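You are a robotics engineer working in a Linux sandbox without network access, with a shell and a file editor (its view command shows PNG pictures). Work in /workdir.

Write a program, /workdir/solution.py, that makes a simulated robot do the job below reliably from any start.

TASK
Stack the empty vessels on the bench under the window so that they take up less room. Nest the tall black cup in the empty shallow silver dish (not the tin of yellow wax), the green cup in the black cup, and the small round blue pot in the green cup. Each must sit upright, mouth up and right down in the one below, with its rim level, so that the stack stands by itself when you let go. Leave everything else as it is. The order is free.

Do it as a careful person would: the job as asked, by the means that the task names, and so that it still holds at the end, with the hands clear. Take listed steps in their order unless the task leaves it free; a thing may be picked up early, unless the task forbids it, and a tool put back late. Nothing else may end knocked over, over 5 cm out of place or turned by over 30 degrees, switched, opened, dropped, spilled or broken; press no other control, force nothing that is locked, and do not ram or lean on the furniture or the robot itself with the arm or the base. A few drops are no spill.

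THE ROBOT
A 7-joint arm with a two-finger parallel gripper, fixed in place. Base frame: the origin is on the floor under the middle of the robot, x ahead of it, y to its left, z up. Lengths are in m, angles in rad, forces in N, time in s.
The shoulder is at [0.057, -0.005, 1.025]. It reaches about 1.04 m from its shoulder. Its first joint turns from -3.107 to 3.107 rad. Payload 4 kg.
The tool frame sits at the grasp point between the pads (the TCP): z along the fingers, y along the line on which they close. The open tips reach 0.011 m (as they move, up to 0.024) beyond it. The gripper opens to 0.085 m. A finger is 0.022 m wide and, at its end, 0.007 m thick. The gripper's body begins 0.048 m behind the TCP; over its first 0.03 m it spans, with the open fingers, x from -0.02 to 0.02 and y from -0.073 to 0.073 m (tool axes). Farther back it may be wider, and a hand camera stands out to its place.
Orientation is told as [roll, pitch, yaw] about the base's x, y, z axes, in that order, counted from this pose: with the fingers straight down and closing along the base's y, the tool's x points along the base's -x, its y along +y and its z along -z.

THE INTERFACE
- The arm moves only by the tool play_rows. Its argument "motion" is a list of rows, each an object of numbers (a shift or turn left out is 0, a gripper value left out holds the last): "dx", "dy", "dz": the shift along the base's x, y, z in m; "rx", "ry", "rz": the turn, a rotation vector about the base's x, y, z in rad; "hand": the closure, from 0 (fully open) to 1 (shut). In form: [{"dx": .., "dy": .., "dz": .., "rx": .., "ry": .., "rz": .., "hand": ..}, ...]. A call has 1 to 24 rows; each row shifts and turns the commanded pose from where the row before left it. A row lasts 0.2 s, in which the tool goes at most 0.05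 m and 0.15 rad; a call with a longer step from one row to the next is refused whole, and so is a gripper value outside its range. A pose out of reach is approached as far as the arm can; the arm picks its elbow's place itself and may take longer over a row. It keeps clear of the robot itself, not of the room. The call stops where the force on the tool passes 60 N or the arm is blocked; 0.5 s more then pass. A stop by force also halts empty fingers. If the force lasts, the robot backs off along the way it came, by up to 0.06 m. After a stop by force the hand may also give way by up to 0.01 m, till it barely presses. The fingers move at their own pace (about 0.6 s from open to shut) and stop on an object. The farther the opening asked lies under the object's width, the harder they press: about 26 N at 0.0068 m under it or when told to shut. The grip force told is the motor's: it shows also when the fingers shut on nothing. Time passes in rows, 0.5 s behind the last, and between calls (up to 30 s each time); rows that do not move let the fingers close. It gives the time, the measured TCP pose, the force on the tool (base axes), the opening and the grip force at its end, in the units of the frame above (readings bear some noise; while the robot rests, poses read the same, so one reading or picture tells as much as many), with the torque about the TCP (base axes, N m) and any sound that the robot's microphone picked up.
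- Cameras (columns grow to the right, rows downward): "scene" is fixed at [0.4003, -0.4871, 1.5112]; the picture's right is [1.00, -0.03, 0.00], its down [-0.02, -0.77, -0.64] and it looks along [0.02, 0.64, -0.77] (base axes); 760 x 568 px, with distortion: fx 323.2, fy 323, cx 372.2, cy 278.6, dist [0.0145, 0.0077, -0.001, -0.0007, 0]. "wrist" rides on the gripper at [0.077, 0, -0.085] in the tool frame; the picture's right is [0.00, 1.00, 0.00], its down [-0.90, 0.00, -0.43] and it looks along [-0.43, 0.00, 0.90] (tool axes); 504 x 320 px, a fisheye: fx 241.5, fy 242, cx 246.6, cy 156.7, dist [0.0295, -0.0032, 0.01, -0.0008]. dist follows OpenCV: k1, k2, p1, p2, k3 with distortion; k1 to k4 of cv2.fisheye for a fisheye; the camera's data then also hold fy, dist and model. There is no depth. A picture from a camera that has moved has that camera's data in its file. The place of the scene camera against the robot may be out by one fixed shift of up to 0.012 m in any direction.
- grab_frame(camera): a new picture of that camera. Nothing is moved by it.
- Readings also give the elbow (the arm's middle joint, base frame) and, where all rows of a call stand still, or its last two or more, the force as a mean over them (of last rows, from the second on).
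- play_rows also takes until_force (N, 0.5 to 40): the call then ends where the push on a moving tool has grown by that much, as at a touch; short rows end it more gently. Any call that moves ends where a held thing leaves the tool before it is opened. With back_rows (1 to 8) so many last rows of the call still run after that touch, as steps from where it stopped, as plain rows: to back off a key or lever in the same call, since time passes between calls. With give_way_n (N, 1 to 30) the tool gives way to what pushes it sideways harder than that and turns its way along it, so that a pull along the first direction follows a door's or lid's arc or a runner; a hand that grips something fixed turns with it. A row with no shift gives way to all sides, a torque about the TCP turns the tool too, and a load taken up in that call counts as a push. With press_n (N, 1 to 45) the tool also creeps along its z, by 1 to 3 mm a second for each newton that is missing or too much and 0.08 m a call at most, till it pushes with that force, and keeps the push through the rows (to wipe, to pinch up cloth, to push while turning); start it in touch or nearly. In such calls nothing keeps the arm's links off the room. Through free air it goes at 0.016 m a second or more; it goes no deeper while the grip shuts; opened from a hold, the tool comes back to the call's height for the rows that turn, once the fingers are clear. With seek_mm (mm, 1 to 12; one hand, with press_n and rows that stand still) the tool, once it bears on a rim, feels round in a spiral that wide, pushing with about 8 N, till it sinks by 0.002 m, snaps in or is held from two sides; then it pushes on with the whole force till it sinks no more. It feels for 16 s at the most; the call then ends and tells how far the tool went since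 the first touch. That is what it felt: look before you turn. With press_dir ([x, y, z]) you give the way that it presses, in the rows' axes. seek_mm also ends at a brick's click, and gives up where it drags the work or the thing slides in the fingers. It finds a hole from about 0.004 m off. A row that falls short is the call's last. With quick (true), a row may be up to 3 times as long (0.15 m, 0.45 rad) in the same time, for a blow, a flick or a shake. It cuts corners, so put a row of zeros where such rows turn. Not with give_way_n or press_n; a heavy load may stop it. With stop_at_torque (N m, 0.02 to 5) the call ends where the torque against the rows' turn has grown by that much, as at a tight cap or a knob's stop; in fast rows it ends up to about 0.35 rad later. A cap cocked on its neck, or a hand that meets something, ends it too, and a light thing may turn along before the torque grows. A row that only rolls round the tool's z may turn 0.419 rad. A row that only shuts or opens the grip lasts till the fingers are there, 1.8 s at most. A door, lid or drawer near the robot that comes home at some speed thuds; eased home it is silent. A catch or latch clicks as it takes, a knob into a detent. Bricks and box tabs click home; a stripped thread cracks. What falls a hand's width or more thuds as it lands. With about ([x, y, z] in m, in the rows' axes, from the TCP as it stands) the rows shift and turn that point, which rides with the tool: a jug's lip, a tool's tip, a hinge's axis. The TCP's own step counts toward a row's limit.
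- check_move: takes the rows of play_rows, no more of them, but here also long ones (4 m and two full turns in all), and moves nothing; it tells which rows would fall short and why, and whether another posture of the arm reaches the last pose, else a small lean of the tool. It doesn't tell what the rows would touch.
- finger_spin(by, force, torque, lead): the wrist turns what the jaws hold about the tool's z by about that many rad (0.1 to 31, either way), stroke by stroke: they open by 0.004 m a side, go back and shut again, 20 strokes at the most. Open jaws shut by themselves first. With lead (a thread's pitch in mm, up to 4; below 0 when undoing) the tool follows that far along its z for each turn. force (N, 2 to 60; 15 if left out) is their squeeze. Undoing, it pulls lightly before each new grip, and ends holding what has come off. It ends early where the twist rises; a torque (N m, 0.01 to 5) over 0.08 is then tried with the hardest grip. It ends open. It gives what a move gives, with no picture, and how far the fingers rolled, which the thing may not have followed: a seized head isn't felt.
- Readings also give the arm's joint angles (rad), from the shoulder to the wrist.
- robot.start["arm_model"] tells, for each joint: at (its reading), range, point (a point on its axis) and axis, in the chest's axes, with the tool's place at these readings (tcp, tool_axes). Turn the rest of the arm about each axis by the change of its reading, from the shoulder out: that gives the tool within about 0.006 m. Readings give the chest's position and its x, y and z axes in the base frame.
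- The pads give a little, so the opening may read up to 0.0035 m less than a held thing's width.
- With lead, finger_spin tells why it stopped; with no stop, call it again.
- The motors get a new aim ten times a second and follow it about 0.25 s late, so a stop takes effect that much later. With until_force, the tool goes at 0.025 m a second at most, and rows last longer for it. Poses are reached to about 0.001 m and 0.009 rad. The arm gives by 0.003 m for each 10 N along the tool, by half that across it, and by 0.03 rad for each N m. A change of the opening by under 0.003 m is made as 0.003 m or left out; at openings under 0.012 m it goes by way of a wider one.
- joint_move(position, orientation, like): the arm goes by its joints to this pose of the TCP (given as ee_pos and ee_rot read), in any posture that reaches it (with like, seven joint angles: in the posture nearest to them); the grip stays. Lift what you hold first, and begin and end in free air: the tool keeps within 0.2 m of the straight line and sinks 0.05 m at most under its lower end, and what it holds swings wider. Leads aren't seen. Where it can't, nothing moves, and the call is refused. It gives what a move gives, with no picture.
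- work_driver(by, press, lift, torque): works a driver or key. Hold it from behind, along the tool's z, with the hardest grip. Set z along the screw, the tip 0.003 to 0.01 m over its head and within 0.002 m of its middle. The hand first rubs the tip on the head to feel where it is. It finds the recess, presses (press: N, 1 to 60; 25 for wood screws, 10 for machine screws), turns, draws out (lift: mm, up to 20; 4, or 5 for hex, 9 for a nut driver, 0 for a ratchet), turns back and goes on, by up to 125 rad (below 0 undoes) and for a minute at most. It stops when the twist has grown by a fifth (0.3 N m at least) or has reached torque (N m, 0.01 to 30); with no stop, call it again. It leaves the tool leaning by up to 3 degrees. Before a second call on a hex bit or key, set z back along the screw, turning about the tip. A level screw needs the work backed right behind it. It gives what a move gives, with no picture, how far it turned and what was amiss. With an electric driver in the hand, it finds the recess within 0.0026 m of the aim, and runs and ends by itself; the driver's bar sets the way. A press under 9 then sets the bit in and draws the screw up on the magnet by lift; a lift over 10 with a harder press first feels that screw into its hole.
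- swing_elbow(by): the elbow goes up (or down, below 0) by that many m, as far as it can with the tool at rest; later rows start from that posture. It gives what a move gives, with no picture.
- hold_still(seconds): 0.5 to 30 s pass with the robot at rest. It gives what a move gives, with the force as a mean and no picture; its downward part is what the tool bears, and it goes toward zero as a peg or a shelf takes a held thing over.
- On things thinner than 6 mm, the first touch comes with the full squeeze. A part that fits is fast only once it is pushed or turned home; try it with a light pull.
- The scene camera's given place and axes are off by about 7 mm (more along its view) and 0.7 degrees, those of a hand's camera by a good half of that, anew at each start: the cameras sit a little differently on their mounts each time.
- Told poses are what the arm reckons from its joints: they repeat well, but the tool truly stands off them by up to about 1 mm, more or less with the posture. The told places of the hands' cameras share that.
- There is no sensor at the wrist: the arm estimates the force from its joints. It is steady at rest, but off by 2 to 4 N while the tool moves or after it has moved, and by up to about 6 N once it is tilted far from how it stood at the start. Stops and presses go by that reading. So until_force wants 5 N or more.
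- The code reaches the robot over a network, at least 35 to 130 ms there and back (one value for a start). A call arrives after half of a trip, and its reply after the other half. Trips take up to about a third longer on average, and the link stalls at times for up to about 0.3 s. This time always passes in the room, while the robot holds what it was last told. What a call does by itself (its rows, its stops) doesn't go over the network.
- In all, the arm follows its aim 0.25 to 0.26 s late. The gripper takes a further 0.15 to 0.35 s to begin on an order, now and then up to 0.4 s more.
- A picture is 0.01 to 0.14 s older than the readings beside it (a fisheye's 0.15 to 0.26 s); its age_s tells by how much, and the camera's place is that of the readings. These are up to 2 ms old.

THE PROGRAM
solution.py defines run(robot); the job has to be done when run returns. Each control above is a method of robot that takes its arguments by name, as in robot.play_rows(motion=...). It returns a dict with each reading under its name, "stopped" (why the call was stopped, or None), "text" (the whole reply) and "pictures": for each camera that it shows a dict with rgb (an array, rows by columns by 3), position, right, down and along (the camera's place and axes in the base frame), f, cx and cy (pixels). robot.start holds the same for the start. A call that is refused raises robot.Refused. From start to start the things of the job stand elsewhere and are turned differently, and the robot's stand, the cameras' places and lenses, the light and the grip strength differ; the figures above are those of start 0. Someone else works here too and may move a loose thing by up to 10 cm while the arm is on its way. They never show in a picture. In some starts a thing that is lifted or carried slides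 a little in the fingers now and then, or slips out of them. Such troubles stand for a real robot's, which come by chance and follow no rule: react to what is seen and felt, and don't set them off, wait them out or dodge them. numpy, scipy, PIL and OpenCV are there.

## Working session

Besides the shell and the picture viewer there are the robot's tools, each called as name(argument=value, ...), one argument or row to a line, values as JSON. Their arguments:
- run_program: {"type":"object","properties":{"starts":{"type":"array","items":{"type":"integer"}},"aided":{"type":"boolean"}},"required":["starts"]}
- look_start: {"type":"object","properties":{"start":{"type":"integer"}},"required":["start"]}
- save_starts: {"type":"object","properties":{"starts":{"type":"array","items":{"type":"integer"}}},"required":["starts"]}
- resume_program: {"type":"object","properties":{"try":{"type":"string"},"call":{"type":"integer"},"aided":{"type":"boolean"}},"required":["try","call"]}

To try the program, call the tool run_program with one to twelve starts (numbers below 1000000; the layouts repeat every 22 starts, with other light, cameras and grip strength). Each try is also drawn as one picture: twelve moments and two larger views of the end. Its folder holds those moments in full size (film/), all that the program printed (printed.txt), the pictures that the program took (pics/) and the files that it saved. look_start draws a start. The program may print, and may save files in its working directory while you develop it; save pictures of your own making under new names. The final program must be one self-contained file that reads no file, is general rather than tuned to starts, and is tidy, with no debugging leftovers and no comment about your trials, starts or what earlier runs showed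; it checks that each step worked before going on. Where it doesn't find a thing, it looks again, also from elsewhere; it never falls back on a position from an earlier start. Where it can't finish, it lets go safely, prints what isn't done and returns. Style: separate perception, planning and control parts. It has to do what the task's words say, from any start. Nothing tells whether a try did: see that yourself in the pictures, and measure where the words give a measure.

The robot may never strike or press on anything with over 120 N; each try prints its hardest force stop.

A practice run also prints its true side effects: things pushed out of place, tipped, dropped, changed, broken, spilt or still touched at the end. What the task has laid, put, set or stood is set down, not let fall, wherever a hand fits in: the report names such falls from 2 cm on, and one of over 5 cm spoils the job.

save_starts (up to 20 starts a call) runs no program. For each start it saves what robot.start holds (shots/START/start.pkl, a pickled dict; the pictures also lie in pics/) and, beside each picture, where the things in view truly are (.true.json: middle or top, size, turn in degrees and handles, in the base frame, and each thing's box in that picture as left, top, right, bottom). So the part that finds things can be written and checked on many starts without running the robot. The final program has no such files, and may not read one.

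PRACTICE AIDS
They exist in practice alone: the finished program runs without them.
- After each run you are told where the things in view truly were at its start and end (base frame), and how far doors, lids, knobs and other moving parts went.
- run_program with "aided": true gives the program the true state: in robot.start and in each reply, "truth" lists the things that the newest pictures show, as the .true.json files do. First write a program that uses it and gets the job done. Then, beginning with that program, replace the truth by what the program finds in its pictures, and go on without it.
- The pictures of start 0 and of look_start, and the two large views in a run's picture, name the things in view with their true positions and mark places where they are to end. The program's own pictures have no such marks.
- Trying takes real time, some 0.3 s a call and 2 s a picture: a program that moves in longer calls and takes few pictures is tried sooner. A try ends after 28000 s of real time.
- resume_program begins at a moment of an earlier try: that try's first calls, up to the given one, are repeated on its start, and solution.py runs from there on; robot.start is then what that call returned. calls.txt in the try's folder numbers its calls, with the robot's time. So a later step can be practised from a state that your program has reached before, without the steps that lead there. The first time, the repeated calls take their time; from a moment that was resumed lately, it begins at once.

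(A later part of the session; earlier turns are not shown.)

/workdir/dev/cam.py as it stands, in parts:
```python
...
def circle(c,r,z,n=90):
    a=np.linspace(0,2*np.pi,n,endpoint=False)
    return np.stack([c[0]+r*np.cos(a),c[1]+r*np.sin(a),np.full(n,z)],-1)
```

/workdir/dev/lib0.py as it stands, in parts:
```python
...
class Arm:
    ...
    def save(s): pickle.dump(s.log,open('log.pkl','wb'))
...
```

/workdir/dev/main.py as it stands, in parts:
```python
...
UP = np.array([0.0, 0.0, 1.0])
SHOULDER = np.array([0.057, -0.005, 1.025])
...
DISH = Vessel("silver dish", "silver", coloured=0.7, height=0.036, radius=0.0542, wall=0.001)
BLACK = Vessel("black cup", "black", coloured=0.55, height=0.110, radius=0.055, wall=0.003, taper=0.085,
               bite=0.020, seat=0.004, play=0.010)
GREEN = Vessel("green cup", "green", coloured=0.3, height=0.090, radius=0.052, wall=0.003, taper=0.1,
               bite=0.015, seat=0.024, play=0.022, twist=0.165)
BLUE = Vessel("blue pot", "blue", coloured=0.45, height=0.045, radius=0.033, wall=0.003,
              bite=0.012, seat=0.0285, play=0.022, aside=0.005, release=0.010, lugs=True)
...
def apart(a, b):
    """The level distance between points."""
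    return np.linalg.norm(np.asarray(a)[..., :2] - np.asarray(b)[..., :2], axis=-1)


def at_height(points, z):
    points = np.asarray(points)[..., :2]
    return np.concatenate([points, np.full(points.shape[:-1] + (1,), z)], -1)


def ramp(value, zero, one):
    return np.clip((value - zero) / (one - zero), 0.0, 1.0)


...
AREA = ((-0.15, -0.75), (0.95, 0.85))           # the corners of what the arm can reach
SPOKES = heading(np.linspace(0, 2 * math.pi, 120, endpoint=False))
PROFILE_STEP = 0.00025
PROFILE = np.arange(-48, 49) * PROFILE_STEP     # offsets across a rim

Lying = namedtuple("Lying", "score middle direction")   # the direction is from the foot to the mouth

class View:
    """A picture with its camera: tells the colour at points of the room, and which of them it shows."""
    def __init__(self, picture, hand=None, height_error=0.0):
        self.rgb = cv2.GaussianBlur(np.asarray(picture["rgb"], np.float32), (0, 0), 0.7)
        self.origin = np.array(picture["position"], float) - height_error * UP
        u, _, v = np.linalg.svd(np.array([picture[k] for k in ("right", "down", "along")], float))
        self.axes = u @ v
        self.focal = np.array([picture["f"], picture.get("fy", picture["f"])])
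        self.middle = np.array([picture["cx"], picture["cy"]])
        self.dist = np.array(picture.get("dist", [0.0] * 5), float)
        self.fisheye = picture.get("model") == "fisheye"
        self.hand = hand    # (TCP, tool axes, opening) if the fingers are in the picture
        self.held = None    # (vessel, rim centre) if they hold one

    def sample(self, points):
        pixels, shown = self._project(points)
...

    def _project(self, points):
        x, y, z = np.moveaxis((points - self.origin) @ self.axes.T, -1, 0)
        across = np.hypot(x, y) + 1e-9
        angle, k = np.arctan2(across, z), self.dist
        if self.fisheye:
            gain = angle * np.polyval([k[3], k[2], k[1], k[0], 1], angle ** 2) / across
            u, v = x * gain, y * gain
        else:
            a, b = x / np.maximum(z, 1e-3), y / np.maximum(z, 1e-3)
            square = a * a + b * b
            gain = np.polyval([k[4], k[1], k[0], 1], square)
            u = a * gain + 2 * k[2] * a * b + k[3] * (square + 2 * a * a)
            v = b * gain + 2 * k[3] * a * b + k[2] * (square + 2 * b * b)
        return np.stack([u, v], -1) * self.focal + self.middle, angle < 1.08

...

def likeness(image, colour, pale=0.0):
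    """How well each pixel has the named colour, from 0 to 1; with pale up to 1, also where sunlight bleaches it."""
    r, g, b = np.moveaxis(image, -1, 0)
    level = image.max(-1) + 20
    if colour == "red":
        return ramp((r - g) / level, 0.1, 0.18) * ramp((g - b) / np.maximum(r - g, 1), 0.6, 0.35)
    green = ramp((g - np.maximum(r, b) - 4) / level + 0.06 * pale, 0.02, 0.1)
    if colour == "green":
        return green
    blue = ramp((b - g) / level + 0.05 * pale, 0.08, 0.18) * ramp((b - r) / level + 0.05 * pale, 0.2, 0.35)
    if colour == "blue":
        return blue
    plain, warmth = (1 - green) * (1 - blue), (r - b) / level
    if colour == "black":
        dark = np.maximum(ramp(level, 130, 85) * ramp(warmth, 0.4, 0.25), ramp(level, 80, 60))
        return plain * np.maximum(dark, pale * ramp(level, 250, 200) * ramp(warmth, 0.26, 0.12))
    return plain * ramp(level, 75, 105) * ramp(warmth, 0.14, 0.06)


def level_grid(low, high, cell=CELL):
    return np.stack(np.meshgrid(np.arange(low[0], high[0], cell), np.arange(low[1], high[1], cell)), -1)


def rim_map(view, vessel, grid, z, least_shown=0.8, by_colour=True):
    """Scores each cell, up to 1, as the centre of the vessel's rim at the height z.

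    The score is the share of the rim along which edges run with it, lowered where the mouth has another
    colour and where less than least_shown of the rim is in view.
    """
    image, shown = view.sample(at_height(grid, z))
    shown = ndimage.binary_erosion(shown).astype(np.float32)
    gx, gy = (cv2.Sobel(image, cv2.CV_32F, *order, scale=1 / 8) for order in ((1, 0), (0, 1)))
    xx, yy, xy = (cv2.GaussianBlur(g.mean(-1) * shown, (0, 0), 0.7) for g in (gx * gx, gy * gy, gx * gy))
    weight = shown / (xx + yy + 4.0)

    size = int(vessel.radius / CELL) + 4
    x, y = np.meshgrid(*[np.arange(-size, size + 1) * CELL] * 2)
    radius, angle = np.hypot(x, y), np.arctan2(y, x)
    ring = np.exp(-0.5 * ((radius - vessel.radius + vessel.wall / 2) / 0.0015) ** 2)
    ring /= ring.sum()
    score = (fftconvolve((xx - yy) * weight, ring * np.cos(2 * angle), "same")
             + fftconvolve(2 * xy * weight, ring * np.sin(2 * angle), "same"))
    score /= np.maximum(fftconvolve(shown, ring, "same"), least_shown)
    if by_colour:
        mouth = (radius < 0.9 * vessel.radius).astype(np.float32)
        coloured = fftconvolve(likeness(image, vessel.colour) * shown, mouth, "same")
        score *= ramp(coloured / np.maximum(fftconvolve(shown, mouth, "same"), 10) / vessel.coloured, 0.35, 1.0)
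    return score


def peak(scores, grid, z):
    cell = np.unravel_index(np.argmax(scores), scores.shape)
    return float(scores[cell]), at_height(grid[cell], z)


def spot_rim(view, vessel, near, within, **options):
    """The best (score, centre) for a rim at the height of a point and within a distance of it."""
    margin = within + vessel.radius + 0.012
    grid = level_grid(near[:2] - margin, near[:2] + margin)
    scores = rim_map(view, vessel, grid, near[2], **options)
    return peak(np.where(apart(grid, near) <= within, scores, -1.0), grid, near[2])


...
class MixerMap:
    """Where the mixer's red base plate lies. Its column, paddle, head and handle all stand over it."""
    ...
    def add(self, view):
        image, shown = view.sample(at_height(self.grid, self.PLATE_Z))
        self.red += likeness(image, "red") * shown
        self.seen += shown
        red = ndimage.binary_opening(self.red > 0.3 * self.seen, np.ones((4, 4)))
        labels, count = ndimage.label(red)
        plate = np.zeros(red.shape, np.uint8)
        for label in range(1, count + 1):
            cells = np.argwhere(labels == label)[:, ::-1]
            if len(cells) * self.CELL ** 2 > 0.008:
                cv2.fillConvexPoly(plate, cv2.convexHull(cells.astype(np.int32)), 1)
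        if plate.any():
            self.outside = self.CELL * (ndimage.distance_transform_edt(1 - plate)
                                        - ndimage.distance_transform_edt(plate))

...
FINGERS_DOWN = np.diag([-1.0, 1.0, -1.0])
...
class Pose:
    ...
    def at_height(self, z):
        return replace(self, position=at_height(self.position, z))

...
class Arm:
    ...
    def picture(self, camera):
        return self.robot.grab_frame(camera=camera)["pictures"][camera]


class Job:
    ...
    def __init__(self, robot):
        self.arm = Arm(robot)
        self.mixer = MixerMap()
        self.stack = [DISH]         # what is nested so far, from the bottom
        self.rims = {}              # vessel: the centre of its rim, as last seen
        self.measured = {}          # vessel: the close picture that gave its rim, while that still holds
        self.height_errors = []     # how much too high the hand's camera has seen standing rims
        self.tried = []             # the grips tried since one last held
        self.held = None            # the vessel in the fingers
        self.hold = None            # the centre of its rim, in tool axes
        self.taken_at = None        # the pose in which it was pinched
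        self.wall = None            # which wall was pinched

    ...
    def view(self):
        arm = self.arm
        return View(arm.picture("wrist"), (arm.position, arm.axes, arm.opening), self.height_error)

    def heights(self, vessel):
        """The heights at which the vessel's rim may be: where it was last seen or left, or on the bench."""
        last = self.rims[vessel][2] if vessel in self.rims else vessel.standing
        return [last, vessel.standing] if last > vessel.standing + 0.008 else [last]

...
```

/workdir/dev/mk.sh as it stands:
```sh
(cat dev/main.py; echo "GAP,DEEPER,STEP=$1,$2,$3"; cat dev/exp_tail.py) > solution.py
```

View /workdir/dev/a.png

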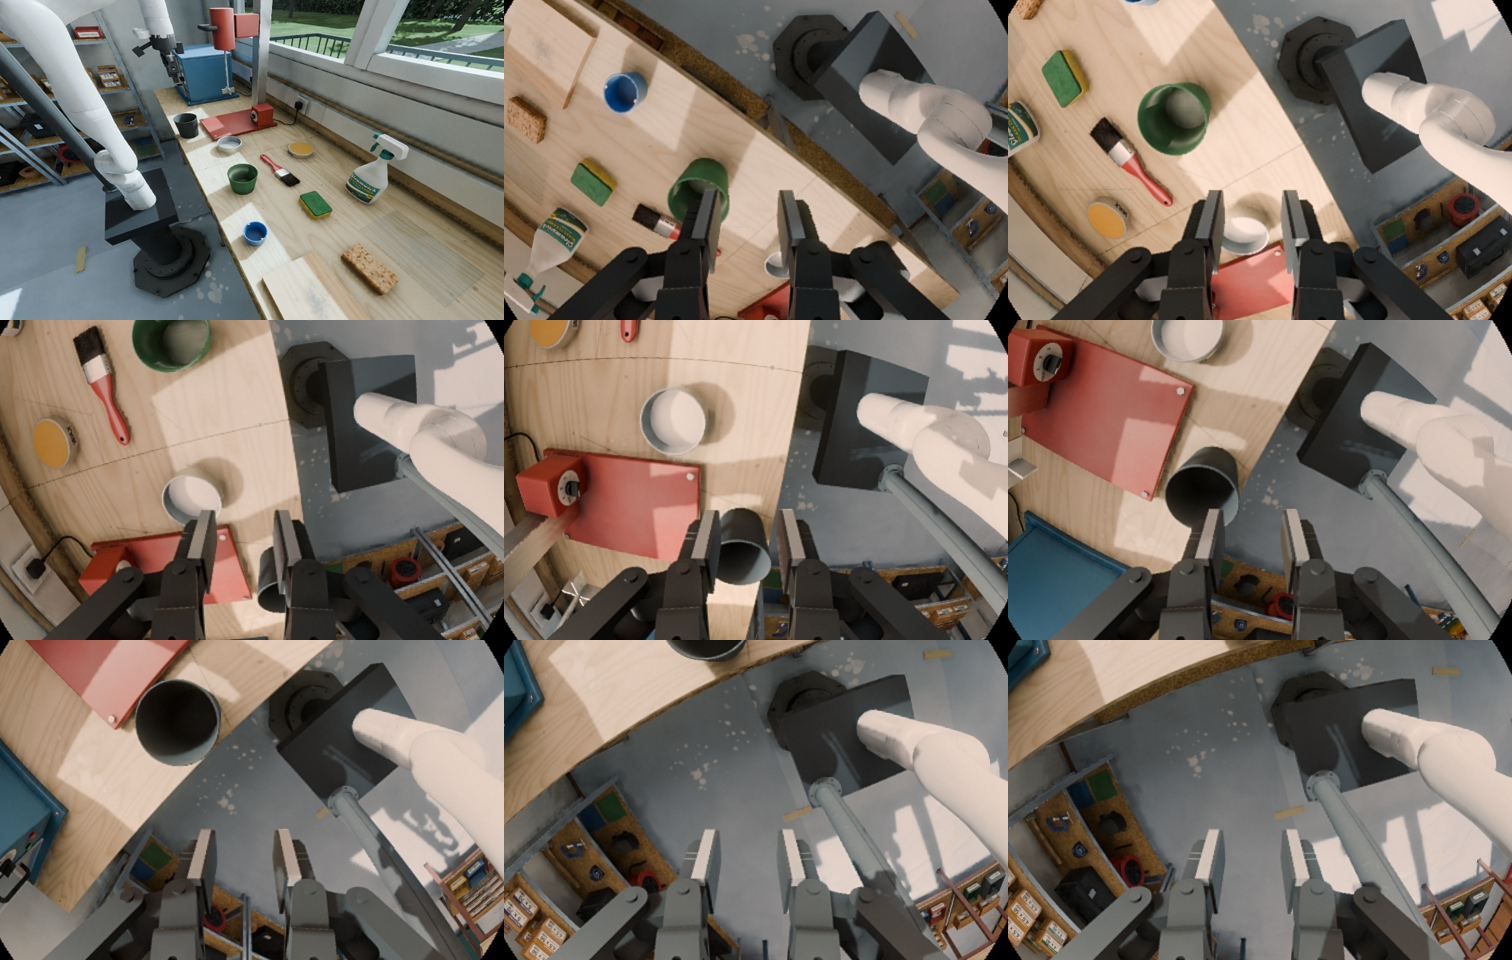

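```bash
cd /workdir && cat > dev/t19.py <<'E'
import pickle, numpy as np, sys, glob
sys.path.insert(0,'dev')
from main import *
NM = {'mixing cup': BLACK, 'hard oil dish': DISH, 'plaster cup': GREEN, 'back box': BLUE}
fs={int(f.split('start')[1].split('/')[0]):f for f in sorted(glob.glob('runs/*/log.pkl'))}
rows=[]
for s,f in sorted(fs.items()):
    L=pickle.load(open(f,'rb')); S=[]
    if not isinstance(L,list) or not L or 'tag' not in L[0]: continue
    for p in L[1:]:
        if not p['tag'].startswith(('sweep','survey')) or p['cam']!='wrist': break
        S.append(p)
    if not S or 'hard oil dish' not in S[-1]['truth']: continue
    c=np.array(S[-1]['truth']['hard oil dish']['centre'])
    best=None
    for p in S:
        v=View(p['pic'],(p['p'],Rotation.from_euler('xyz',p['rot']).as_matrix()@FINGERS_DOWN,p['gap']))
        g=level_grid(c[:2]-0.12,c[:2]+0.12); im,sh=v.sample(at_height(g,DISH.standing)); d=apart(g,c)
        m=(d<0.048)&sh; o=(d>0.075)&(d<0.12)&sh
        if m.sum()<0.9*(d<0.048).sum(): continue
        dist=apart(v.origin,c)
        if best is None or dist<best[0]:
            lv=im.max(-1)+20; w=(im[...,0]-im[...,2])/lv
            best=(dist,np.median(w[m]),np.median(w[o]),np.median(im[m],0),np.median(im[o],0),likeness(im,'silver')[m].mean())
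    if best: rows.append((s,)+best[1:])
for r in sorted(rows,key=lambda r:r[1]): print(r[0],'%.3f %.3f'%r[1:3],r[3].round(),r[4].round(),'%.2f'%r[5], np.round(np.log(r[3][0]/r[3][2]),2), np.round(np.log(r[4][0]/r[4][2]),2))
E
python3 dev/t19.py
```

```text
51 -0.163 -0.067 [193. 223. 235.] [186. 189. 171.] 1.00 -0.2 0.09
89 -0.157 -0.067 [122. 139. 149.] [221. 232. 236.] 1.00 -0.2 -0.07
97 -0.139 -0.050 [166. 184. 196.] [173. 172. 164.] 1.00 -0.17 0.05
74 -0.138 0.188 [164. 182. 193.] [131. 127. 100.] 1.00 -0.16 0.26
92 -0.123 0.121 [163. 179. 188.] [147. 146. 127.] 1.00 -0.15 0.15
84 -0.111 0.154 [165. 182. 189.] [152. 148. 126.] 1.00 -0.14 0.19
77 -0.110 0.169 [169. 184. 193.] [152. 143. 122.] 1.00 -0.13 0.22
55 -0.109 0.000 [225. 252. 254.] [205. 212. 205.] 1.00 -0.12 0.0
0 -0.102 0.179 [180. 196. 204.] [144. 137. 113.] 1.00 -0.12 0.25
80 -0.101 0.183 [167. 179. 188.] [133. 125. 102.] 1.00 -0.12 0.26
52 -0.097 0.188 [176. 190. 197.] [119. 114.  91.] 1.00 -0.11 0.27
76 -0.092 0.130 [172. 184. 191.] [167. 160. 143.] 1.00 -0.1 0.16
50 -0.091 0.263 [163. 177. 182.] [106.  94.  69.] 1.00 -0.11 0.42
71 -0.086 0.240 [163. 174. 182.] [132. 119.  95.] 1.00 -0.11 0.33
86 -0.083 0.041 [148. 159. 165.] [178. 175. 158.] 1.00 -0.11 0.12
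70 -0.082 0.066 [161. 174. 181.] [224. 222. 207.] 1.00 -0.11 0.08
46 -0.075 0.136 [200. 211. 217.] [182. 172. 151.] 1.00 -0.08 0.19
79 -0.074 -0.040 [179. 190. 194.] [188. 189. 182.] 1.00 -0.08 0.03
17 -0.071 0.169 [198. 208. 215.] [165. 146. 129.] 0.99 -0.08 0.25
47 -0.068 0.117 [165. 177. 179.] [161. 165. 154.] 1.00 -0.08 0.05
73 -0.067 0.039 [187. 199. 198.] [173. 163. 140.] 1.00 -0.06 0.21
5 -0.064 0.202 [182. 190. 197.] [121. 104.  87.] 0.99 -0.08 0.33
67 -0.064 0.032 [141. 150. 151.] [194. 195. 184.] 1.00 -0.07 0.05
68 -0.064 0.275 [160. 165. 172.] [127. 111.  84.] 1.00 -0.07 0.41
53 -0.062 0.044 [142. 155. 154.] [167. 155. 130.] 0.99 -0.08 0.25
96 -0.056 0.265 [166. 171. 177.] [135. 119.  92.] 1.00 -0.06 0.38
75 -0.054 0.152 [143. 149. 152.] [150. 137. 126.] 1.00 -0.06 0.18
6 -0.052 0.271 [201. 210. 212.] [90. 80. 59.] 0.96 -0.05 0.42
95 -0.049 0.011 [215. 227. 231.] [219. 210. 192.] 1.00 -0.07 0.13
82 -0.049 0.022 [193. 200. 205.] [202. 191. 177.] 1.00 -0.06 0.13
44 -0.047 0.165 [187. 192. 198.] [169. 152. 135.] 1.00 -0.06 0.23
94 -0.046 0.182 [174. 180. 184.] [175. 158. 135.] 0.99 -0.05 0.26
90 -0.045 0.220 [157. 166. 167.] [102.  95.  73.] 0.96 -0.06 0.33
81 -0.044 0.063 [184. 194. 194.] [205. 199. 184.] 1.00 -0.05 0.11
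78 -0.043 0.025 [215. 222. 225.] [211. 207. 194.] 1.00 -0.04 0.08
4 -0.036 0.022 [214. 220. 222.] [218. 220. 211.] 1.00 -0.03 0.03
16 -0.034 0.120 [184. 191. 191.] [192. 180. 157.] 1.00 -0.04 0.2
98 -0.027 0.258 [160. 164. 165.] [137. 122.  96.] 1.00 -0.03 0.36
93 -0.023 0.207 [207. 211. 213.] [149. 136. 113.] 1.00 -0.03 0.27
87 -0.021 0.163 [188. 188. 192.] [202. 183. 164.] 1.00 -0.02 0.21
72 -0.020 0.337 [155. 161. 162.] [107.  91.  63.] 0.95 -0.04 0.54
66 -0.016 0.310 [152. 154. 154.] [123. 105.  76.] 0.96 -0.01 0.48
85 -0.013 0.152 [209. 211. 212.] [193. 178. 159.] 1.00 -0.01 0.2
9 -0.007 0.047 [163. 163. 164.] [175. 154. 139.] 1.00 -0.0 0.23
45 0.004 0.070 [167. 168. 165.] [193. 187. 174.] 1.00 0.01 0.1
54 0.004 0.149 [218. 217. 216.] [205. 190. 171.] 1.00 0.01 0.18
83 0.033 0.356 [173. 172. 167.] [124. 100.  73.] 0.96 0.03 0.53
48 0.043 0.108 [162. 155. 153.] [204. 191. 178.] 0.98 0.06 0.14
91 0.046 0.096 [190. 187. 181.] [117. 115. 109.] 0.98 0.04 0.07
49 0.053 0.377 [137. 129. 129.] [118.  95.  65.] 0.78 0.06 0.59
88 0.054 0.223 [216. 206. 203.] [195. 170. 147.] 0.96 0.06 0.28
2 0.067 0.240 [207. 199. 192.] [162. 141. 115.] 0.91 0.08 0.35
69 0.073 0.117 [182. 175. 167.] [171. 147. 118.] 0.72 0.08 0.37
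99 0.130 0.267 [225. 205. 192.] [205. 171. 145.] 0.25 0.16 0.35
```

```bash
cd /workdir && cat > dev/t20.py <<'E'
import pickle, numpy as np, sys, glob
sys.path.insert(0,'dev')
from main import *
NM = {'mixing cup': BLACK, 'hard oil dish': DISH, 'plaster cup': GREEN, 'back box': BLUE}
fs={int(f.split('start')[1].split('/')[0]):f for f in sorted(glob.glob('runs/*/log.pkl'))}
D={}
for s,f in sorted(fs.items()):
    L=pickle.load(open(f,'rb')); S=[]
    if not isinstance(L,list) or not L or 'tag' not in L[0]: continue
    for p in L[1:]:
        if not p['tag'].startswith(('sweep','survey')) or p['cam']!='wrist': break
        S.append(p)
    if not S or not all(n in S[-1]['truth'] for n in NM): continue
    D[s]=(L[0],S)
pickle.dump(D,open('dev/sweeps.pkl','wb')); print(len(D))
from PIL import Image
W=Image.new('RGB',(504*3,320*3))
for i,s in enumerate([99,51,69,49,89,72,83,97,88]):
    p=D[s][1][0]; im=np.asarray(p['pic']['rgb'],np.uint8).copy(); v=View(p['pic'])
    for z in (0.8,0.85,0.9,0.95,1.0,1.05):
        px,_=v._project(np.array([[0.057,-0.005,z]])); cv2.circle(im,tuple(px[0].astype(int)),2,(255,0,0),-1)
    W.paste(Image.fromarray(im),((i%3)*504,(i//3)*320))
W.save('dev/a.png')
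E
python3 dev/t20.py
```

```text
54
```

View /workdir/dev/a.png

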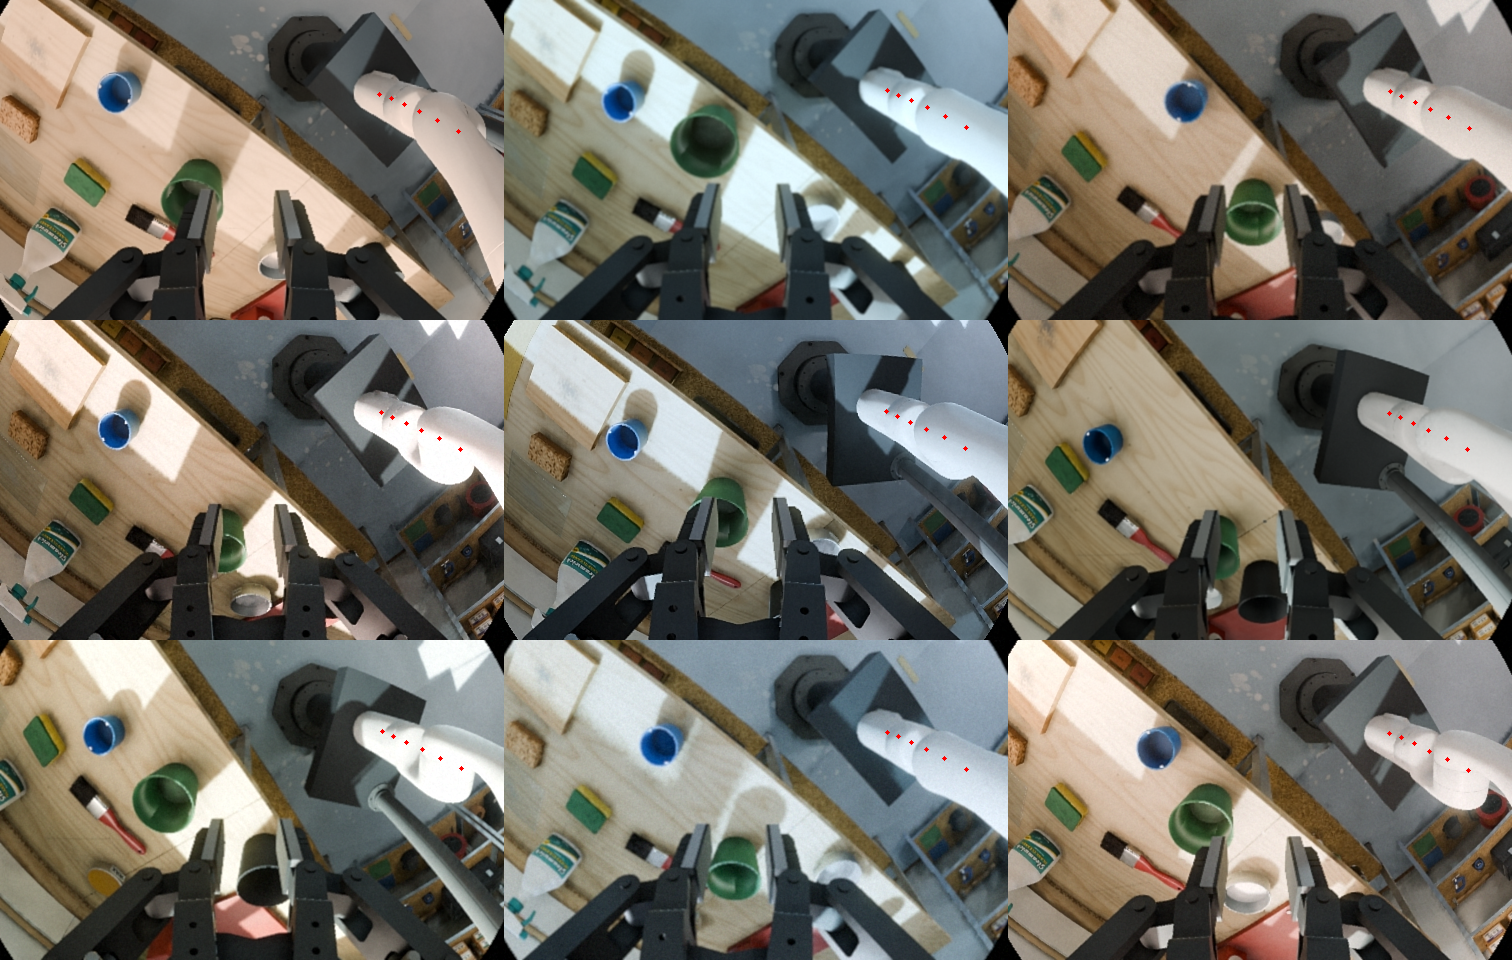

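```bash
cd /workdir && cat > dev/t21.py <<'E'
import pickle, numpy as np, sys, glob
sys.path.insert(0,'dev')
from main import *
D=pickle.load(open('dev/sweeps.pkl','rb'))
def mk(p): return View(p['pic'],(p['p'],Rotation.from_euler('xyz',p['rot']).as_matrix()@FINGERS_DOWN,p['gap']))
def chroma(c): return np.array([np.log(c[0]/c[2]), np.log(c[1]/np.sqrt(c[0]*c[2]))])
R=[]
for s,(sc,S) in D.items():
    V=[mk(p) for p in S]; T=S[-1]['truth']
    c=np.array(T['hard oil dish']['centre']); best=None
    for v in V:
        g=level_grid(c[:2]-0.06,c[:2]+0.06); im,sh=v.sample(at_height(g,DISH.standing)); d=apart(g,c); m=(d<0.048)&sh
        if m.sum()<0.9*(d<0.048).sum(): continue
        dist=apart(v.origin,c)
        if best is None or dist<best[0]: best=(dist,np.median(im[m],0))
    pts=np.array([[0.057,-0.005,z] for z in np.linspace(0.76,1.0,25)])[:,None]+0.02*SPOKES[::15]
    cols=[]
    for v in V:
        im,sh=v.sample(pts); cols.append(im[sh])
    first=cols[0]; cols=np.concatenate(cols)
    def ch(cols):
        ok=cols.max(1)<245
        x=cols[ok] if ok.sum()>10 else cols
        return chroma(np.median(x/x.mean(1,keepdims=True),0)), ok.mean()
    sv=View(sc['pic']); im,sh=sv.sample(pts); 
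    g=level_grid(c[:2]-0.06,c[:2]+0.06); im2,sh2=sv.sample(at_height(g,DISH.standing))
    R.append((s,*chroma(best[1]),*ch(cols)[0],*ch(first)[0],ch(first)[1],*chroma(np.median(im2[apart(g,c)<0.04],0)),*ch(im[sh])[0],sh.mean()))
R=np.array(R); np.set_printoptions(precision=2,suppress=True,linewidth=200)
print(R[np.argsort(R[:,1])][[0,1,2,3,-4,-3,-2,-1]])
print('dish sd',R[:,1:3].std(0),'mean',R[:,1:3].mean(0))
for n,k in (('all',3),('first',5)):
    d=R[:,1:3]-R[:,k:k+2]; print(n,'resid sd',d.std(0),'mean',d.mean(0),'min',d.min(0),'max',d.max(0),'ref mean',R[:,k:k+2].mean(0))
print('unsat min',R[:,7].min())
d=R[:,8:10]-R[:,10:12]; print('scene dish sd',R[:,8:10].std(0),R[:,8:10].mean(0),'resid',d.std(0),d.mean(0),R[:,12].min())
E
python3 dev/t21.py
```

```text
[[89.   -0.2   0.03 -0.13  0.01 -0.13  0.01  0.92 -0.06  0.03  0.03  0.    1.  ]
 [51.   -0.2   0.05 -0.17  0.03 -0.17  0.03  0.71 -0.01  0.02 -0.   -0.    1.  ]
 [97.   -0.17  0.02 -0.12  0.01 -0.13  0.01  0.99 -0.15  0.02 -0.16  0.04  1.  ]
 [74.   -0.16  0.02 -0.12  0.02 -0.15  0.02  0.27  0.01  0.04 -0.    0.01  1.  ]
 [88.    0.06 -0.01  0.06 -0.01  0.05 -0.01  1.    0.06  0.01  0.04  0.    1.  ]
 [ 2.    0.08 -0.    0.07 -0.    0.07 -0.    1.   -0.1   0.03 -0.06  0.02  1.  ]
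 [69.    0.08  0.    0.08 -0.    0.08 -0.    1.   -0.02  0.03 -0.03  0.02  1.  ]
 [99.    0.16 -0.02  0.15 -0.01  0.13 -0.01  1.   -0.05  0.03 -0.1   0.02  1.  ]]
dish sd [0.07 0.02] mean [-0.06  0.01]
all resid sd [0.04 0.01] mean [-0.03  0.01] min [-0.1  -0.02] max [0.12 0.04] ref mean [-0.03  0.01]
first resid sd [0.04 0.01] mean [-0.02  0.  ] min [-0.09 -0.01] max [0.13 0.03] ref mean [-0.04  0.01]
unsat min 0.205
scene dish sd [0.07 0.01] [-0.07  0.02] resid [nan nan] [nan nan] 0.0
numpy/_core/fromnumeric.py:3860: RuntimeWarning: Mean of empty slice.
  return _methods._mean(a, axis=axis, dtype=dtype,
numpy/_core/_methods.py:136: RuntimeWarning: invalid value encountered in divide
  ret = um.true_divide(
/workdir/dev/t21.py:24: RuntimeWarning: Mean of empty slice.
  return chroma(np.median(x/x.mean(1,keepdims=True),0)), ok.mean()
numpy/_core/_methods.py:144: RuntimeWarning: invalid value encountered in scalar divide
  ret = ret.dtype.type(ret / rcount)
```

```bash
cd /workdir && cp dev/main.py dev/main_v2.py && python3 - <<'E'
s=open('dev/main.py').read()
s=s.replace('''PROFILE = np.arange(-48, 49) * PROFILE_STEP     # offsets across a rim
''','''PROFILE = np.arange(-48, 49) * PROFILE_STEP     # offsets across a rim
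COLUMN = SHOULDER - np.linspace(0.025, 0.265, 25)[:, None, None] * UP + 0.02 * SPOKES[::15]     # the robot's
''')
s=s.replace('''    def _project(self, points):''','''    def colour_cast(self):
        """The tint that the robot's white column has in this picture."""
        image, shown = self.sample(COLUMN)
        white = image[shown & (image.max(-1) < 245) & (image.min(-1) > 60)]
        return np.median(white / white.mean(1, keepdims=True), 0) if len(white) > 10 else np.ones(3)

    def balance(self, cast):
        self.rgb = np.minimum(self.rgb / cast, 255 / cast.max()).astype(np.float32)

    def _project(self, points):''')
s=s.replace('''    return plain * ramp(level, 75, 105) * ramp(warmth, 0.14, 0.06)''','''    return plain * ramp(level, 75, 105) * ramp(warmth, 0.22, 0.12)''')
s=s.replace('''        arm = self.arm
        return View(arm.picture("wrist"), (arm.position, arm.axes, arm.opening), self.height_error)
''','''        arm = self.arm
        view = View(arm.picture("wrist"), (arm.position, arm.axes, arm.opening), self.height_error)
        if self.cast is None:
            self.cast = view.colour_cast()
        view.balance(self.cast)
        return view
''')
s=s.replace('''        self.tried = []             # the grips''','''        self.cast = None            # that camera's tint, from its first picture
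        self.tried = []             # the grips''')
open('dev/main.py','w').write(s)
E
cat > dev/t22.py <<'E'
import pickle, numpy as np, sys, glob
sys.path.insert(0,'dev')
from main import *
from multiprocessing import Pool
NM = {'mixing cup': BLACK, 'hard oil dish': DISH, 'plaster cup': GREEN, 'back box': BLUE}
D=pickle.load(open('dev/sweeps.pkl','rb'))
BAL=int(sys.argv[1])
def one(s):
    sc,S=D[s]
    grid=level_grid(*AREA); ok=(apart(grid,SHOULDER)>0.22)&(apart(grid,SHOULDER)<0.85); out=[]
    V=[View(p['pic'],(p['p'],Rotation.from_euler('xyz',p['rot']).as_matrix()@FINGERS_DOWN,p['gap'])) for p in S]
    if BAL:
        c=V[0].colour_cast()
        for v in V: v.balance(c)
    mx=MixerMap()
    for v in V: mx.add(v)
    for n,ves in NM.items():
        c=np.array(S[-1]['truth'][n]['centre']); m=np.max([rim_map(v,ves,grid,ves.standing) for v in V],0)*ok
        near=apart(grid,c)<0.03; mm=np.where(near,0,m)
        out.append((ves.colour,m[near].max(),mm.max(),s,np.round(peak(mm,grid,0)[1][:2],2).tolist()))
    out.append(('mixer',(mx.outside<0).sum()*1e-4,0,s,None))
    return out
if __name__=='__main__':
    R=sum(Pool(2).map(one,list(D)),[])
    for col in ('silver','black','green','blue'):
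        r=[x for x in R if x[0]==col]
        print(col,len(r),'true',[(round(float(x[1]),2),x[3]) for x in sorted(r,key=lambda x:x[1])[:4]],'false',[(round(float(x[2]),2),x[3],x[4]) for x in sorted(r,key=lambda x:-x[2])[:4]])
    r=sorted([(round(float(x[1]),3),x[3]) for x in R if x[0]=='mixer']); print(r[:5],r[len(r)//2],r[-5:])
E
time python3 dev/t22.py 0; time python3 dev/t22.py 1
```

```text
silver 54 true [(0.8, 90), (0.82, 92), (0.82, 55), (0.83, 68)] false [(0.83, 44, [0.48, -0.04]), (0.8, 77, [0.44, 0.02]), (0.77, 52, [0.51, 0.0]), (0.77, 96, [0.53, 0.02])]
black 54 true [(0.76, 70), (0.82, 92), (0.82, 81), (0.83, 48)] false [(0.66, 66, [0.13, 0.24]), (0.66, 68, [0.28, 0.07]), (0.66, 46, [0.28, -0.08]), (0.65, 69, [0.24, -0.15])]
green 54 true [(0.82, 68), (0.83, 46), (0.83, 79), (0.83, 90)] false [(0.72, 87, [0.73, 0.14]), (0.72, 74, [0.56, -0.38]), (0.72, 81, [0.56, -0.42]), (0.7, 44, [0.56, -0.42])]
blue 54 true [(0.82, 72), (0.82, 81), (0.83, 90), (0.84, 69)] false [(0.66, 83, [0.59, 0.08]), (0.66, 84, [0.53, -0.33]), (0.65, 96, [0.45, -0.29]), (0.63, 94, [0.6, 0.08])]
[(0.083, 86), (0.088, 50), (0.091, 4), (0.097, 6), (0.097, 46)] (0.103, 70) [(0.12, 91), (0.122, 96), (0.123, 69), (0.124, 9), (0.127, 75)]
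silver 54 true [(0.72, 55), (0.8, 90), (0.81, 92), (0.83, 68)] false [(0.83, 44, [0.48, -0.04]), (0.77, 96, [0.53, 0.02]), (0.75, 81, [0.42, -0.01]), (0.74, 74, [0.53, 0.01])]
black 54 true [(0.76, 70), (0.82, 92), (0.82, 81), (0.83, 48)] false [(0.66, 66, [0.13, 0.24]), (0.66, 68, [0.28, 0.07]), (0.66, 46, [0.28, -0.08]), (0.65, 69, [0.24, -0.15])]
green 54 true [(0.82, 68), (0.83, 46), (0.83, 79), (0.83, 90)] false [(0.72, 74, [0.56, -0.38]), (0.72, 87, [0.73, 0.14]), (0.72, 81, [0.56, -0.42]), (0.7, 44, [0.56, -0.42])]
blue 54 true [(0.82, 72), (0.82, 81), (0.83, 66), (0.83, 90)] false [(0.66, 83, [0.59, 0.08]), (0.66, 84, [0.53, -0.33]), (0.65, 96, [0.45, -0.29]), (0.63, 94, [0.6, 0.08])]
[(0.083, 86), (0.095, 4), (0.097, 6), (0.097, 46), (0.098, 2)] (0.105, 55) [(0.122, 47), (0.122, 69), (0.122, 85), (0.122, 96), (0.127, 75)]
real	1m20.547s
user	2m33.486s
sys	0m3.569s

real	1m19.100s
user	2m28.753s
sys	0m3.120s
```

```bash
cd /workdir && cat > dev/t23.py <<'E'
import pickle, numpy as np, sys, glob
sys.path.insert(0,'dev')
from main import *
from PIL import Image
D=pickle.load(open('dev/sweeps.pkl','rb'))
W=Image.new('RGB',(504*3,320*2))
for i,(s,xy) in enumerate([(44,[0.48,-0.04]),(96,[0.53,0.02]),(81,[0.42,-0.01]),(74,[0.53,0.01]),(55,None),(99,None)]):
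    sc,S=D[s]; T=S[-1]['truth']
    if xy is None: xy=T['hard oil dish']['centre'][:2]
    V=[View(p['pic'],(p['p'],Rotation.from_euler('xyz',p['rot']).as_matrix()@FINGERS_DOWN,p['gap'])) for p in S]
    c=V[0].colour_cast()
    for v in V: v.balance(c)
    r=[spot_rim(v,DISH,at_height(xy,DISH.standing),0.03) for v in V]; k=int(np.argmax([x[0] for x in r]))
    im=np.clip(V[k].rgb,0,255).astype(np.uint8); px,_=V[k]._project(r[k][1]+DISH.radius*SPOKES[::4])
    for q in px: cv2.circle(im,tuple(q.astype(int)),1,(255,0,255),-1)
    print(s,c.round(2),[round(x[0],2) for x in r],r[k][1].round(3),T['hard oil dish']['centre'],S[0]['truth'].get('hard oil dish',{}).get('centre'))
    W.paste(Image.fromarray(im),((i%3)*504,(i//3)*320))
W.save('dev/a.png')
E
python3 dev/t23.py
```

```text
44 [1. 1. 1.] [0.29, 0.59, 0.8, 0.83, 0.29, 0.0] [ 0.48  -0.038  0.936] [0.527, -0.022, 0.918] [0.527, -0.022, 0.918]
96 [0.99 1.   1.  ] [0.0, 0.45, 0.68, 0.82, -0.0] [0.56  0.022 0.936] [0.565, 0.023, 0.918] [0.565, 0.023, 0.918]
81 [1.   1.01 1.  ] [0.22, 0.51, 0.73, 0.75, 0.53] [ 0.422 -0.014  0.936] [0.464, 0.0, 0.918] [0.464, 0.0, 0.918]
74 [0.92 1.01 1.07] [0.0, 0.46, 0.64, 0.74, -0.0] [0.532 0.012 0.936] [0.565, 0.023, 0.918] [0.565, 0.023, 0.918]
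55 [0.87 1.02 1.12] [0.0, 0.26, 0.68, 0.72, 0.5, 0.0] [0.493 0.051 0.936] [0.487, 0.051, 0.918] [0.487, 0.051, 0.918]
99 [1.07 0.99 0.94] [0.0, 0.32, 0.72, 0.85, 0.43, 0.0, 0.0, 0.31, 0.67, 0.86, 0.57, 0.0, 0.0, 0.0] [0.489 0.053 0.936] [0.487, 0.051, 0.918] [0.487, 0.051, 0.918]
```

View /workdir/dev/a.png

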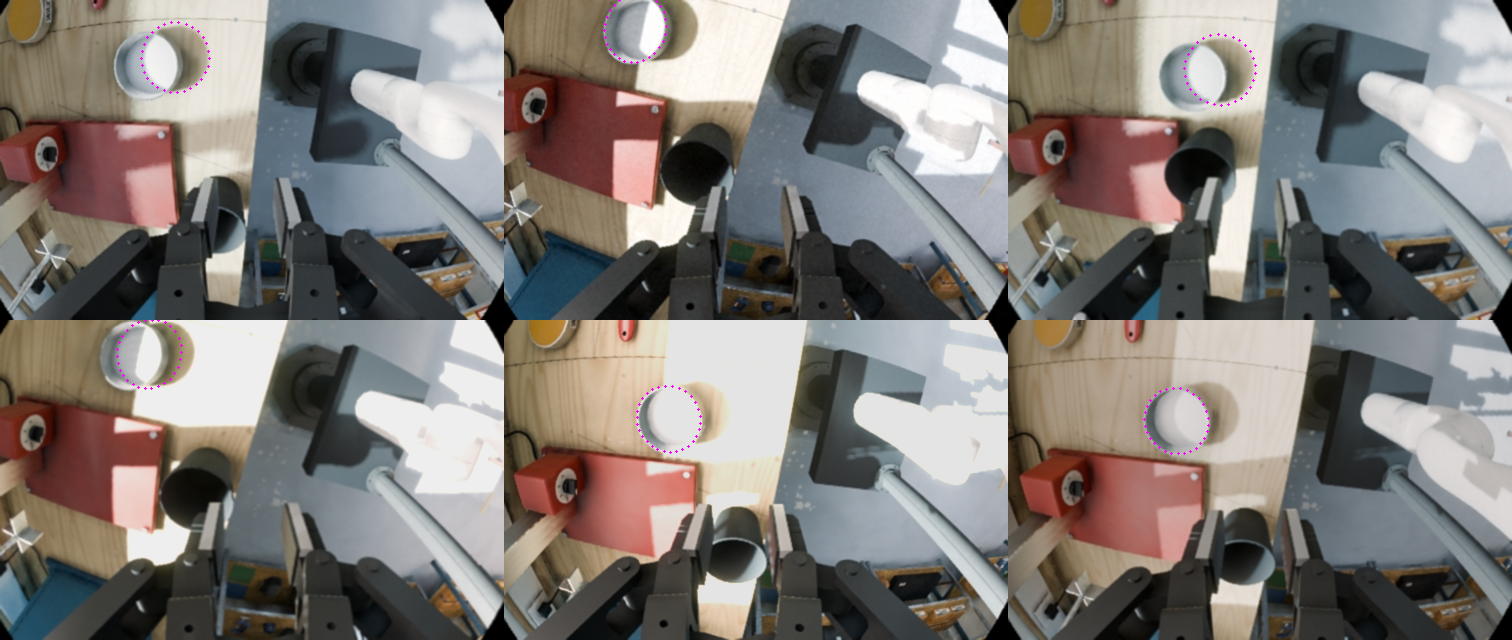

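```bash
cd /workdir && python3 - <<'E'
s=open('dev/main.py').read()
s=s.replace('''    def balance(self, cast):
        self.rgb = np.minimum(self.rgb / cast, 255 / cast.max()).astype(np.float32)

''','')
s=s.replace('''        self.held = None    # (vessel, rim centre) if they hold one
''','''        self.held = None    # (vessel, rim centre) if they hold one
        self.cast = np.ones(3)
''')
s=s.replace('''def likeness(image, colour, pale=0.0):
    """How well each pixel has the named colour, from 0 to 1; with pale up to 1, also where sunlight bleaches it."""
    r, g, b''','''def likeness(image, cast, colour, pale=0.0):
    """How well each pixel has the named colour, from 0 to 1; with pale up to 1, also where sunlight bleaches it."""
    image = np.minimum(image / cast, 255 / cast.max())
    r, g, b''')
s=s.replace('likeness(image, vessel.colour','likeness(image, view.cast, vessel.colour').replace('likeness(image, "red")','likeness(image, view.cast, "red")')
s=s.replace('''        view.balance(self.cast)
''','''        view.cast = self.cast
''')
s=s.replace('ramp(warmth, 0.22, 0.12)','ramp(warmth, *SILVER)').replace('def likeness(','SILVER = [0.14, 0.06]\n\n\ndef likeness(')
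open('dev/main.py','w').write(s)
E
grep -n "likeness" dev/main.py
cat > dev/t24.py <<'E'
import pickle, numpy as np, sys, glob, dataclasses
sys.path.insert(0,'dev')
import main
from main import *
from multiprocessing import Pool
fs={int(f.split('start')[1].split('/')[0]):f for f in sorted(glob.glob('runs/*/log.pkl'))}
D=pickle.load(open('dev/sweeps.pkl','rb'))
def mk(p): return View(p['pic'],(p['p'],Rotation.from_euler('xyz',p['rot']).as_matrix()@FINGERS_DOWN,p['gap']))
OPT=[(b,sv,c) for b in (0,1) for sv in ((0.14,0.06),(0.17,0.09),(0.12,0.04)) for c in (0.7,0.85)]
def one(s):
    L=pickle.load(open(fs[s],'rb')); S=D[s][1]; V=[mk(p) for p in S]; cast=V[0].colour_cast()
    c=at_height(S[-1]['truth']['hard oil dish']['centre'],DISH.standing)
    G=[p for p in L if p['tag'].startswith('glance')][:1]
    grid=level_grid(c[:2]-0.2,c[:2]+0.2); d=apart(grid,c); out=[]
    for b,sv,col in OPT:
        main.SILVER[:]=sv; ves=dataclasses.replace(DISH,coloured=col); row=[]
        for views in (V,[mk(p) for p in G]):
            for v in views: v.cast=cast if b else np.ones(3)
            if not views: row+=[np.nan]*2; continue
            m=np.max([rim_map(v,ves,grid,ves.standing) for v in views],0)
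            row+=[m[d<0.015].max(),m[(d>0.02)&(d<0.13)].max()]
        out.append(row)
    return out
if __name__=='__main__':
    K=list(D); R=np.array(Pool(2).map(one,K)); np.set_printoptions(precision=2,suppress=True,linewidth=200)
    for i,o in enumerate(OPT):
        r=R[:,i]; print(o,'sweep true',np.sort(r[:,0])[:3],'false',-np.sort(-r[:,1])[:3],'margin',np.sort(r[:,0]-r[:,1])[:3],'| glance',np.sort(r[:,2])[:3],-np.sort(-r[:,3])[:3],np.sort(r[:,2]-r[:,3])[:3],K[np.nanargmin(r[:,2]-r[:,3])])
E
time python3 dev/t24.py
```

```text
177:def likeness(image, cast, colour, pale=0.0):
223:        coloured = fftconvolve(likeness(image, view.cast, vessel.colour) * shown, mouth, "same")
262:            edges *= 0.1 + 0.9 * np.roll(likeness(image, view.cast, vessel.colour), 5, 1)
324:        coloured = (likeness(image, view.cast, vessel.colour, pale) > 0.4) & shown
343:        self.red += likeness(image, view.cast, "red") * shown
(0, (0.14, 0.06), 0.7) sweep true [0.19 0.8  0.82] false [0.76 0.76 0.75] margin [0.11 0.11 0.12] | glance [0.   0.79 0.82] [0.66 0.65 0.65] [0.   0.2  0.21] 49
(0, (0.14, 0.06), 0.85) sweep true [0.1  0.74 0.8 ] false [0.76 0.73 0.73] margin [0.07 0.11 0.13] | glance [0.   0.73 0.79] [0.66 0.65 0.65] [0.   0.21 0.23] 49
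(0, (0.17, 0.09), 0.7) sweep true [0.72 0.8  0.82] false [0.76 0.76 0.76] margin [0.11 0.11 0.11] | glance [0.   0.79 0.82] [0.66 0.65 0.65] [0.   0.2  0.21] 49
(0, (0.17, 0.09), 0.85) sweep true [0.51 0.8  0.82] false [0.76 0.74 0.73] margin [0.11 0.12 0.15] | glance [0.   0.79 0.82] [0.66 0.65 0.65] [0.   0.21 0.23] 49
(0, (0.12, 0.04), 0.7) sweep true [0.02 0.55 0.8 ] false [0.76 0.76 0.75] margin [0.   0.11 0.11] | glance [0.   0.55 0.79] [0.66 0.65 0.65] [0.   0.14 0.2 ] 49
(0, (0.12, 0.04), 0.85) sweep true [0.   0.38 0.74] false [0.76 0.73 0.73] margin [-0.    0.01  0.11] | glance [0.   0.37 0.78] [0.66 0.65 0.65] [0.   0.08 0.21] 49
(1, (0.14, 0.06), 0.7) sweep true [0.8  0.82 0.82] false [0.76 0.76 0.74] margin [0.12 0.12 0.14] | glance [0.   0.79 0.82] [0.66 0.65 0.65] [0.   0.2  0.21] 49
(1, (0.14, 0.06), 0.85) sweep true [0.8  0.82 0.82] false [0.76 0.73 0.72] margin [0.15 0.15 0.16] | glance [0.   0.79 0.82] [0.66 0.65 0.65] [0.   0.21 0.23] 49
(1, (0.17, 0.09), 0.7) sweep true [0.8  0.82 0.82] false [0.76 0.76 0.75] margin [0.11 0.12 0.14] | glance [0.   0.79 0.82] [0.66 0.65 0.65] [0.   0.2  0.21] 49
(1, (0.17, 0.09), 0.85) sweep true [0.8  0.82 0.82] false [0.76 0.73 0.72] margin [0.15 0.15 0.16] | glance [0.   0.79 0.82] [0.66 0.65 0.65] [0.   0.21 0.23] 49
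(1, (0.12, 0.04), 0.7) sweep true [0.8  0.82 0.82] false [0.76 0.76 0.74] margin [0.12 0.13 0.14] | glance [0.   0.79 0.82] [0.66 0.65 0.65] [0.   0.2  0.21] 49
(1, (0.12, 0.04), 0.85) sweep true [0.8  0.82 0.82] false [0.76 0.73 0.71] margin [0.15 0.17 0.18] | glance [0.   0.79 0.82] [0.66 0.65 0.65] [0.   0.21 0.23] 49
real	0m27.444s
user	0m52.281s
sys	0m0.691s
```

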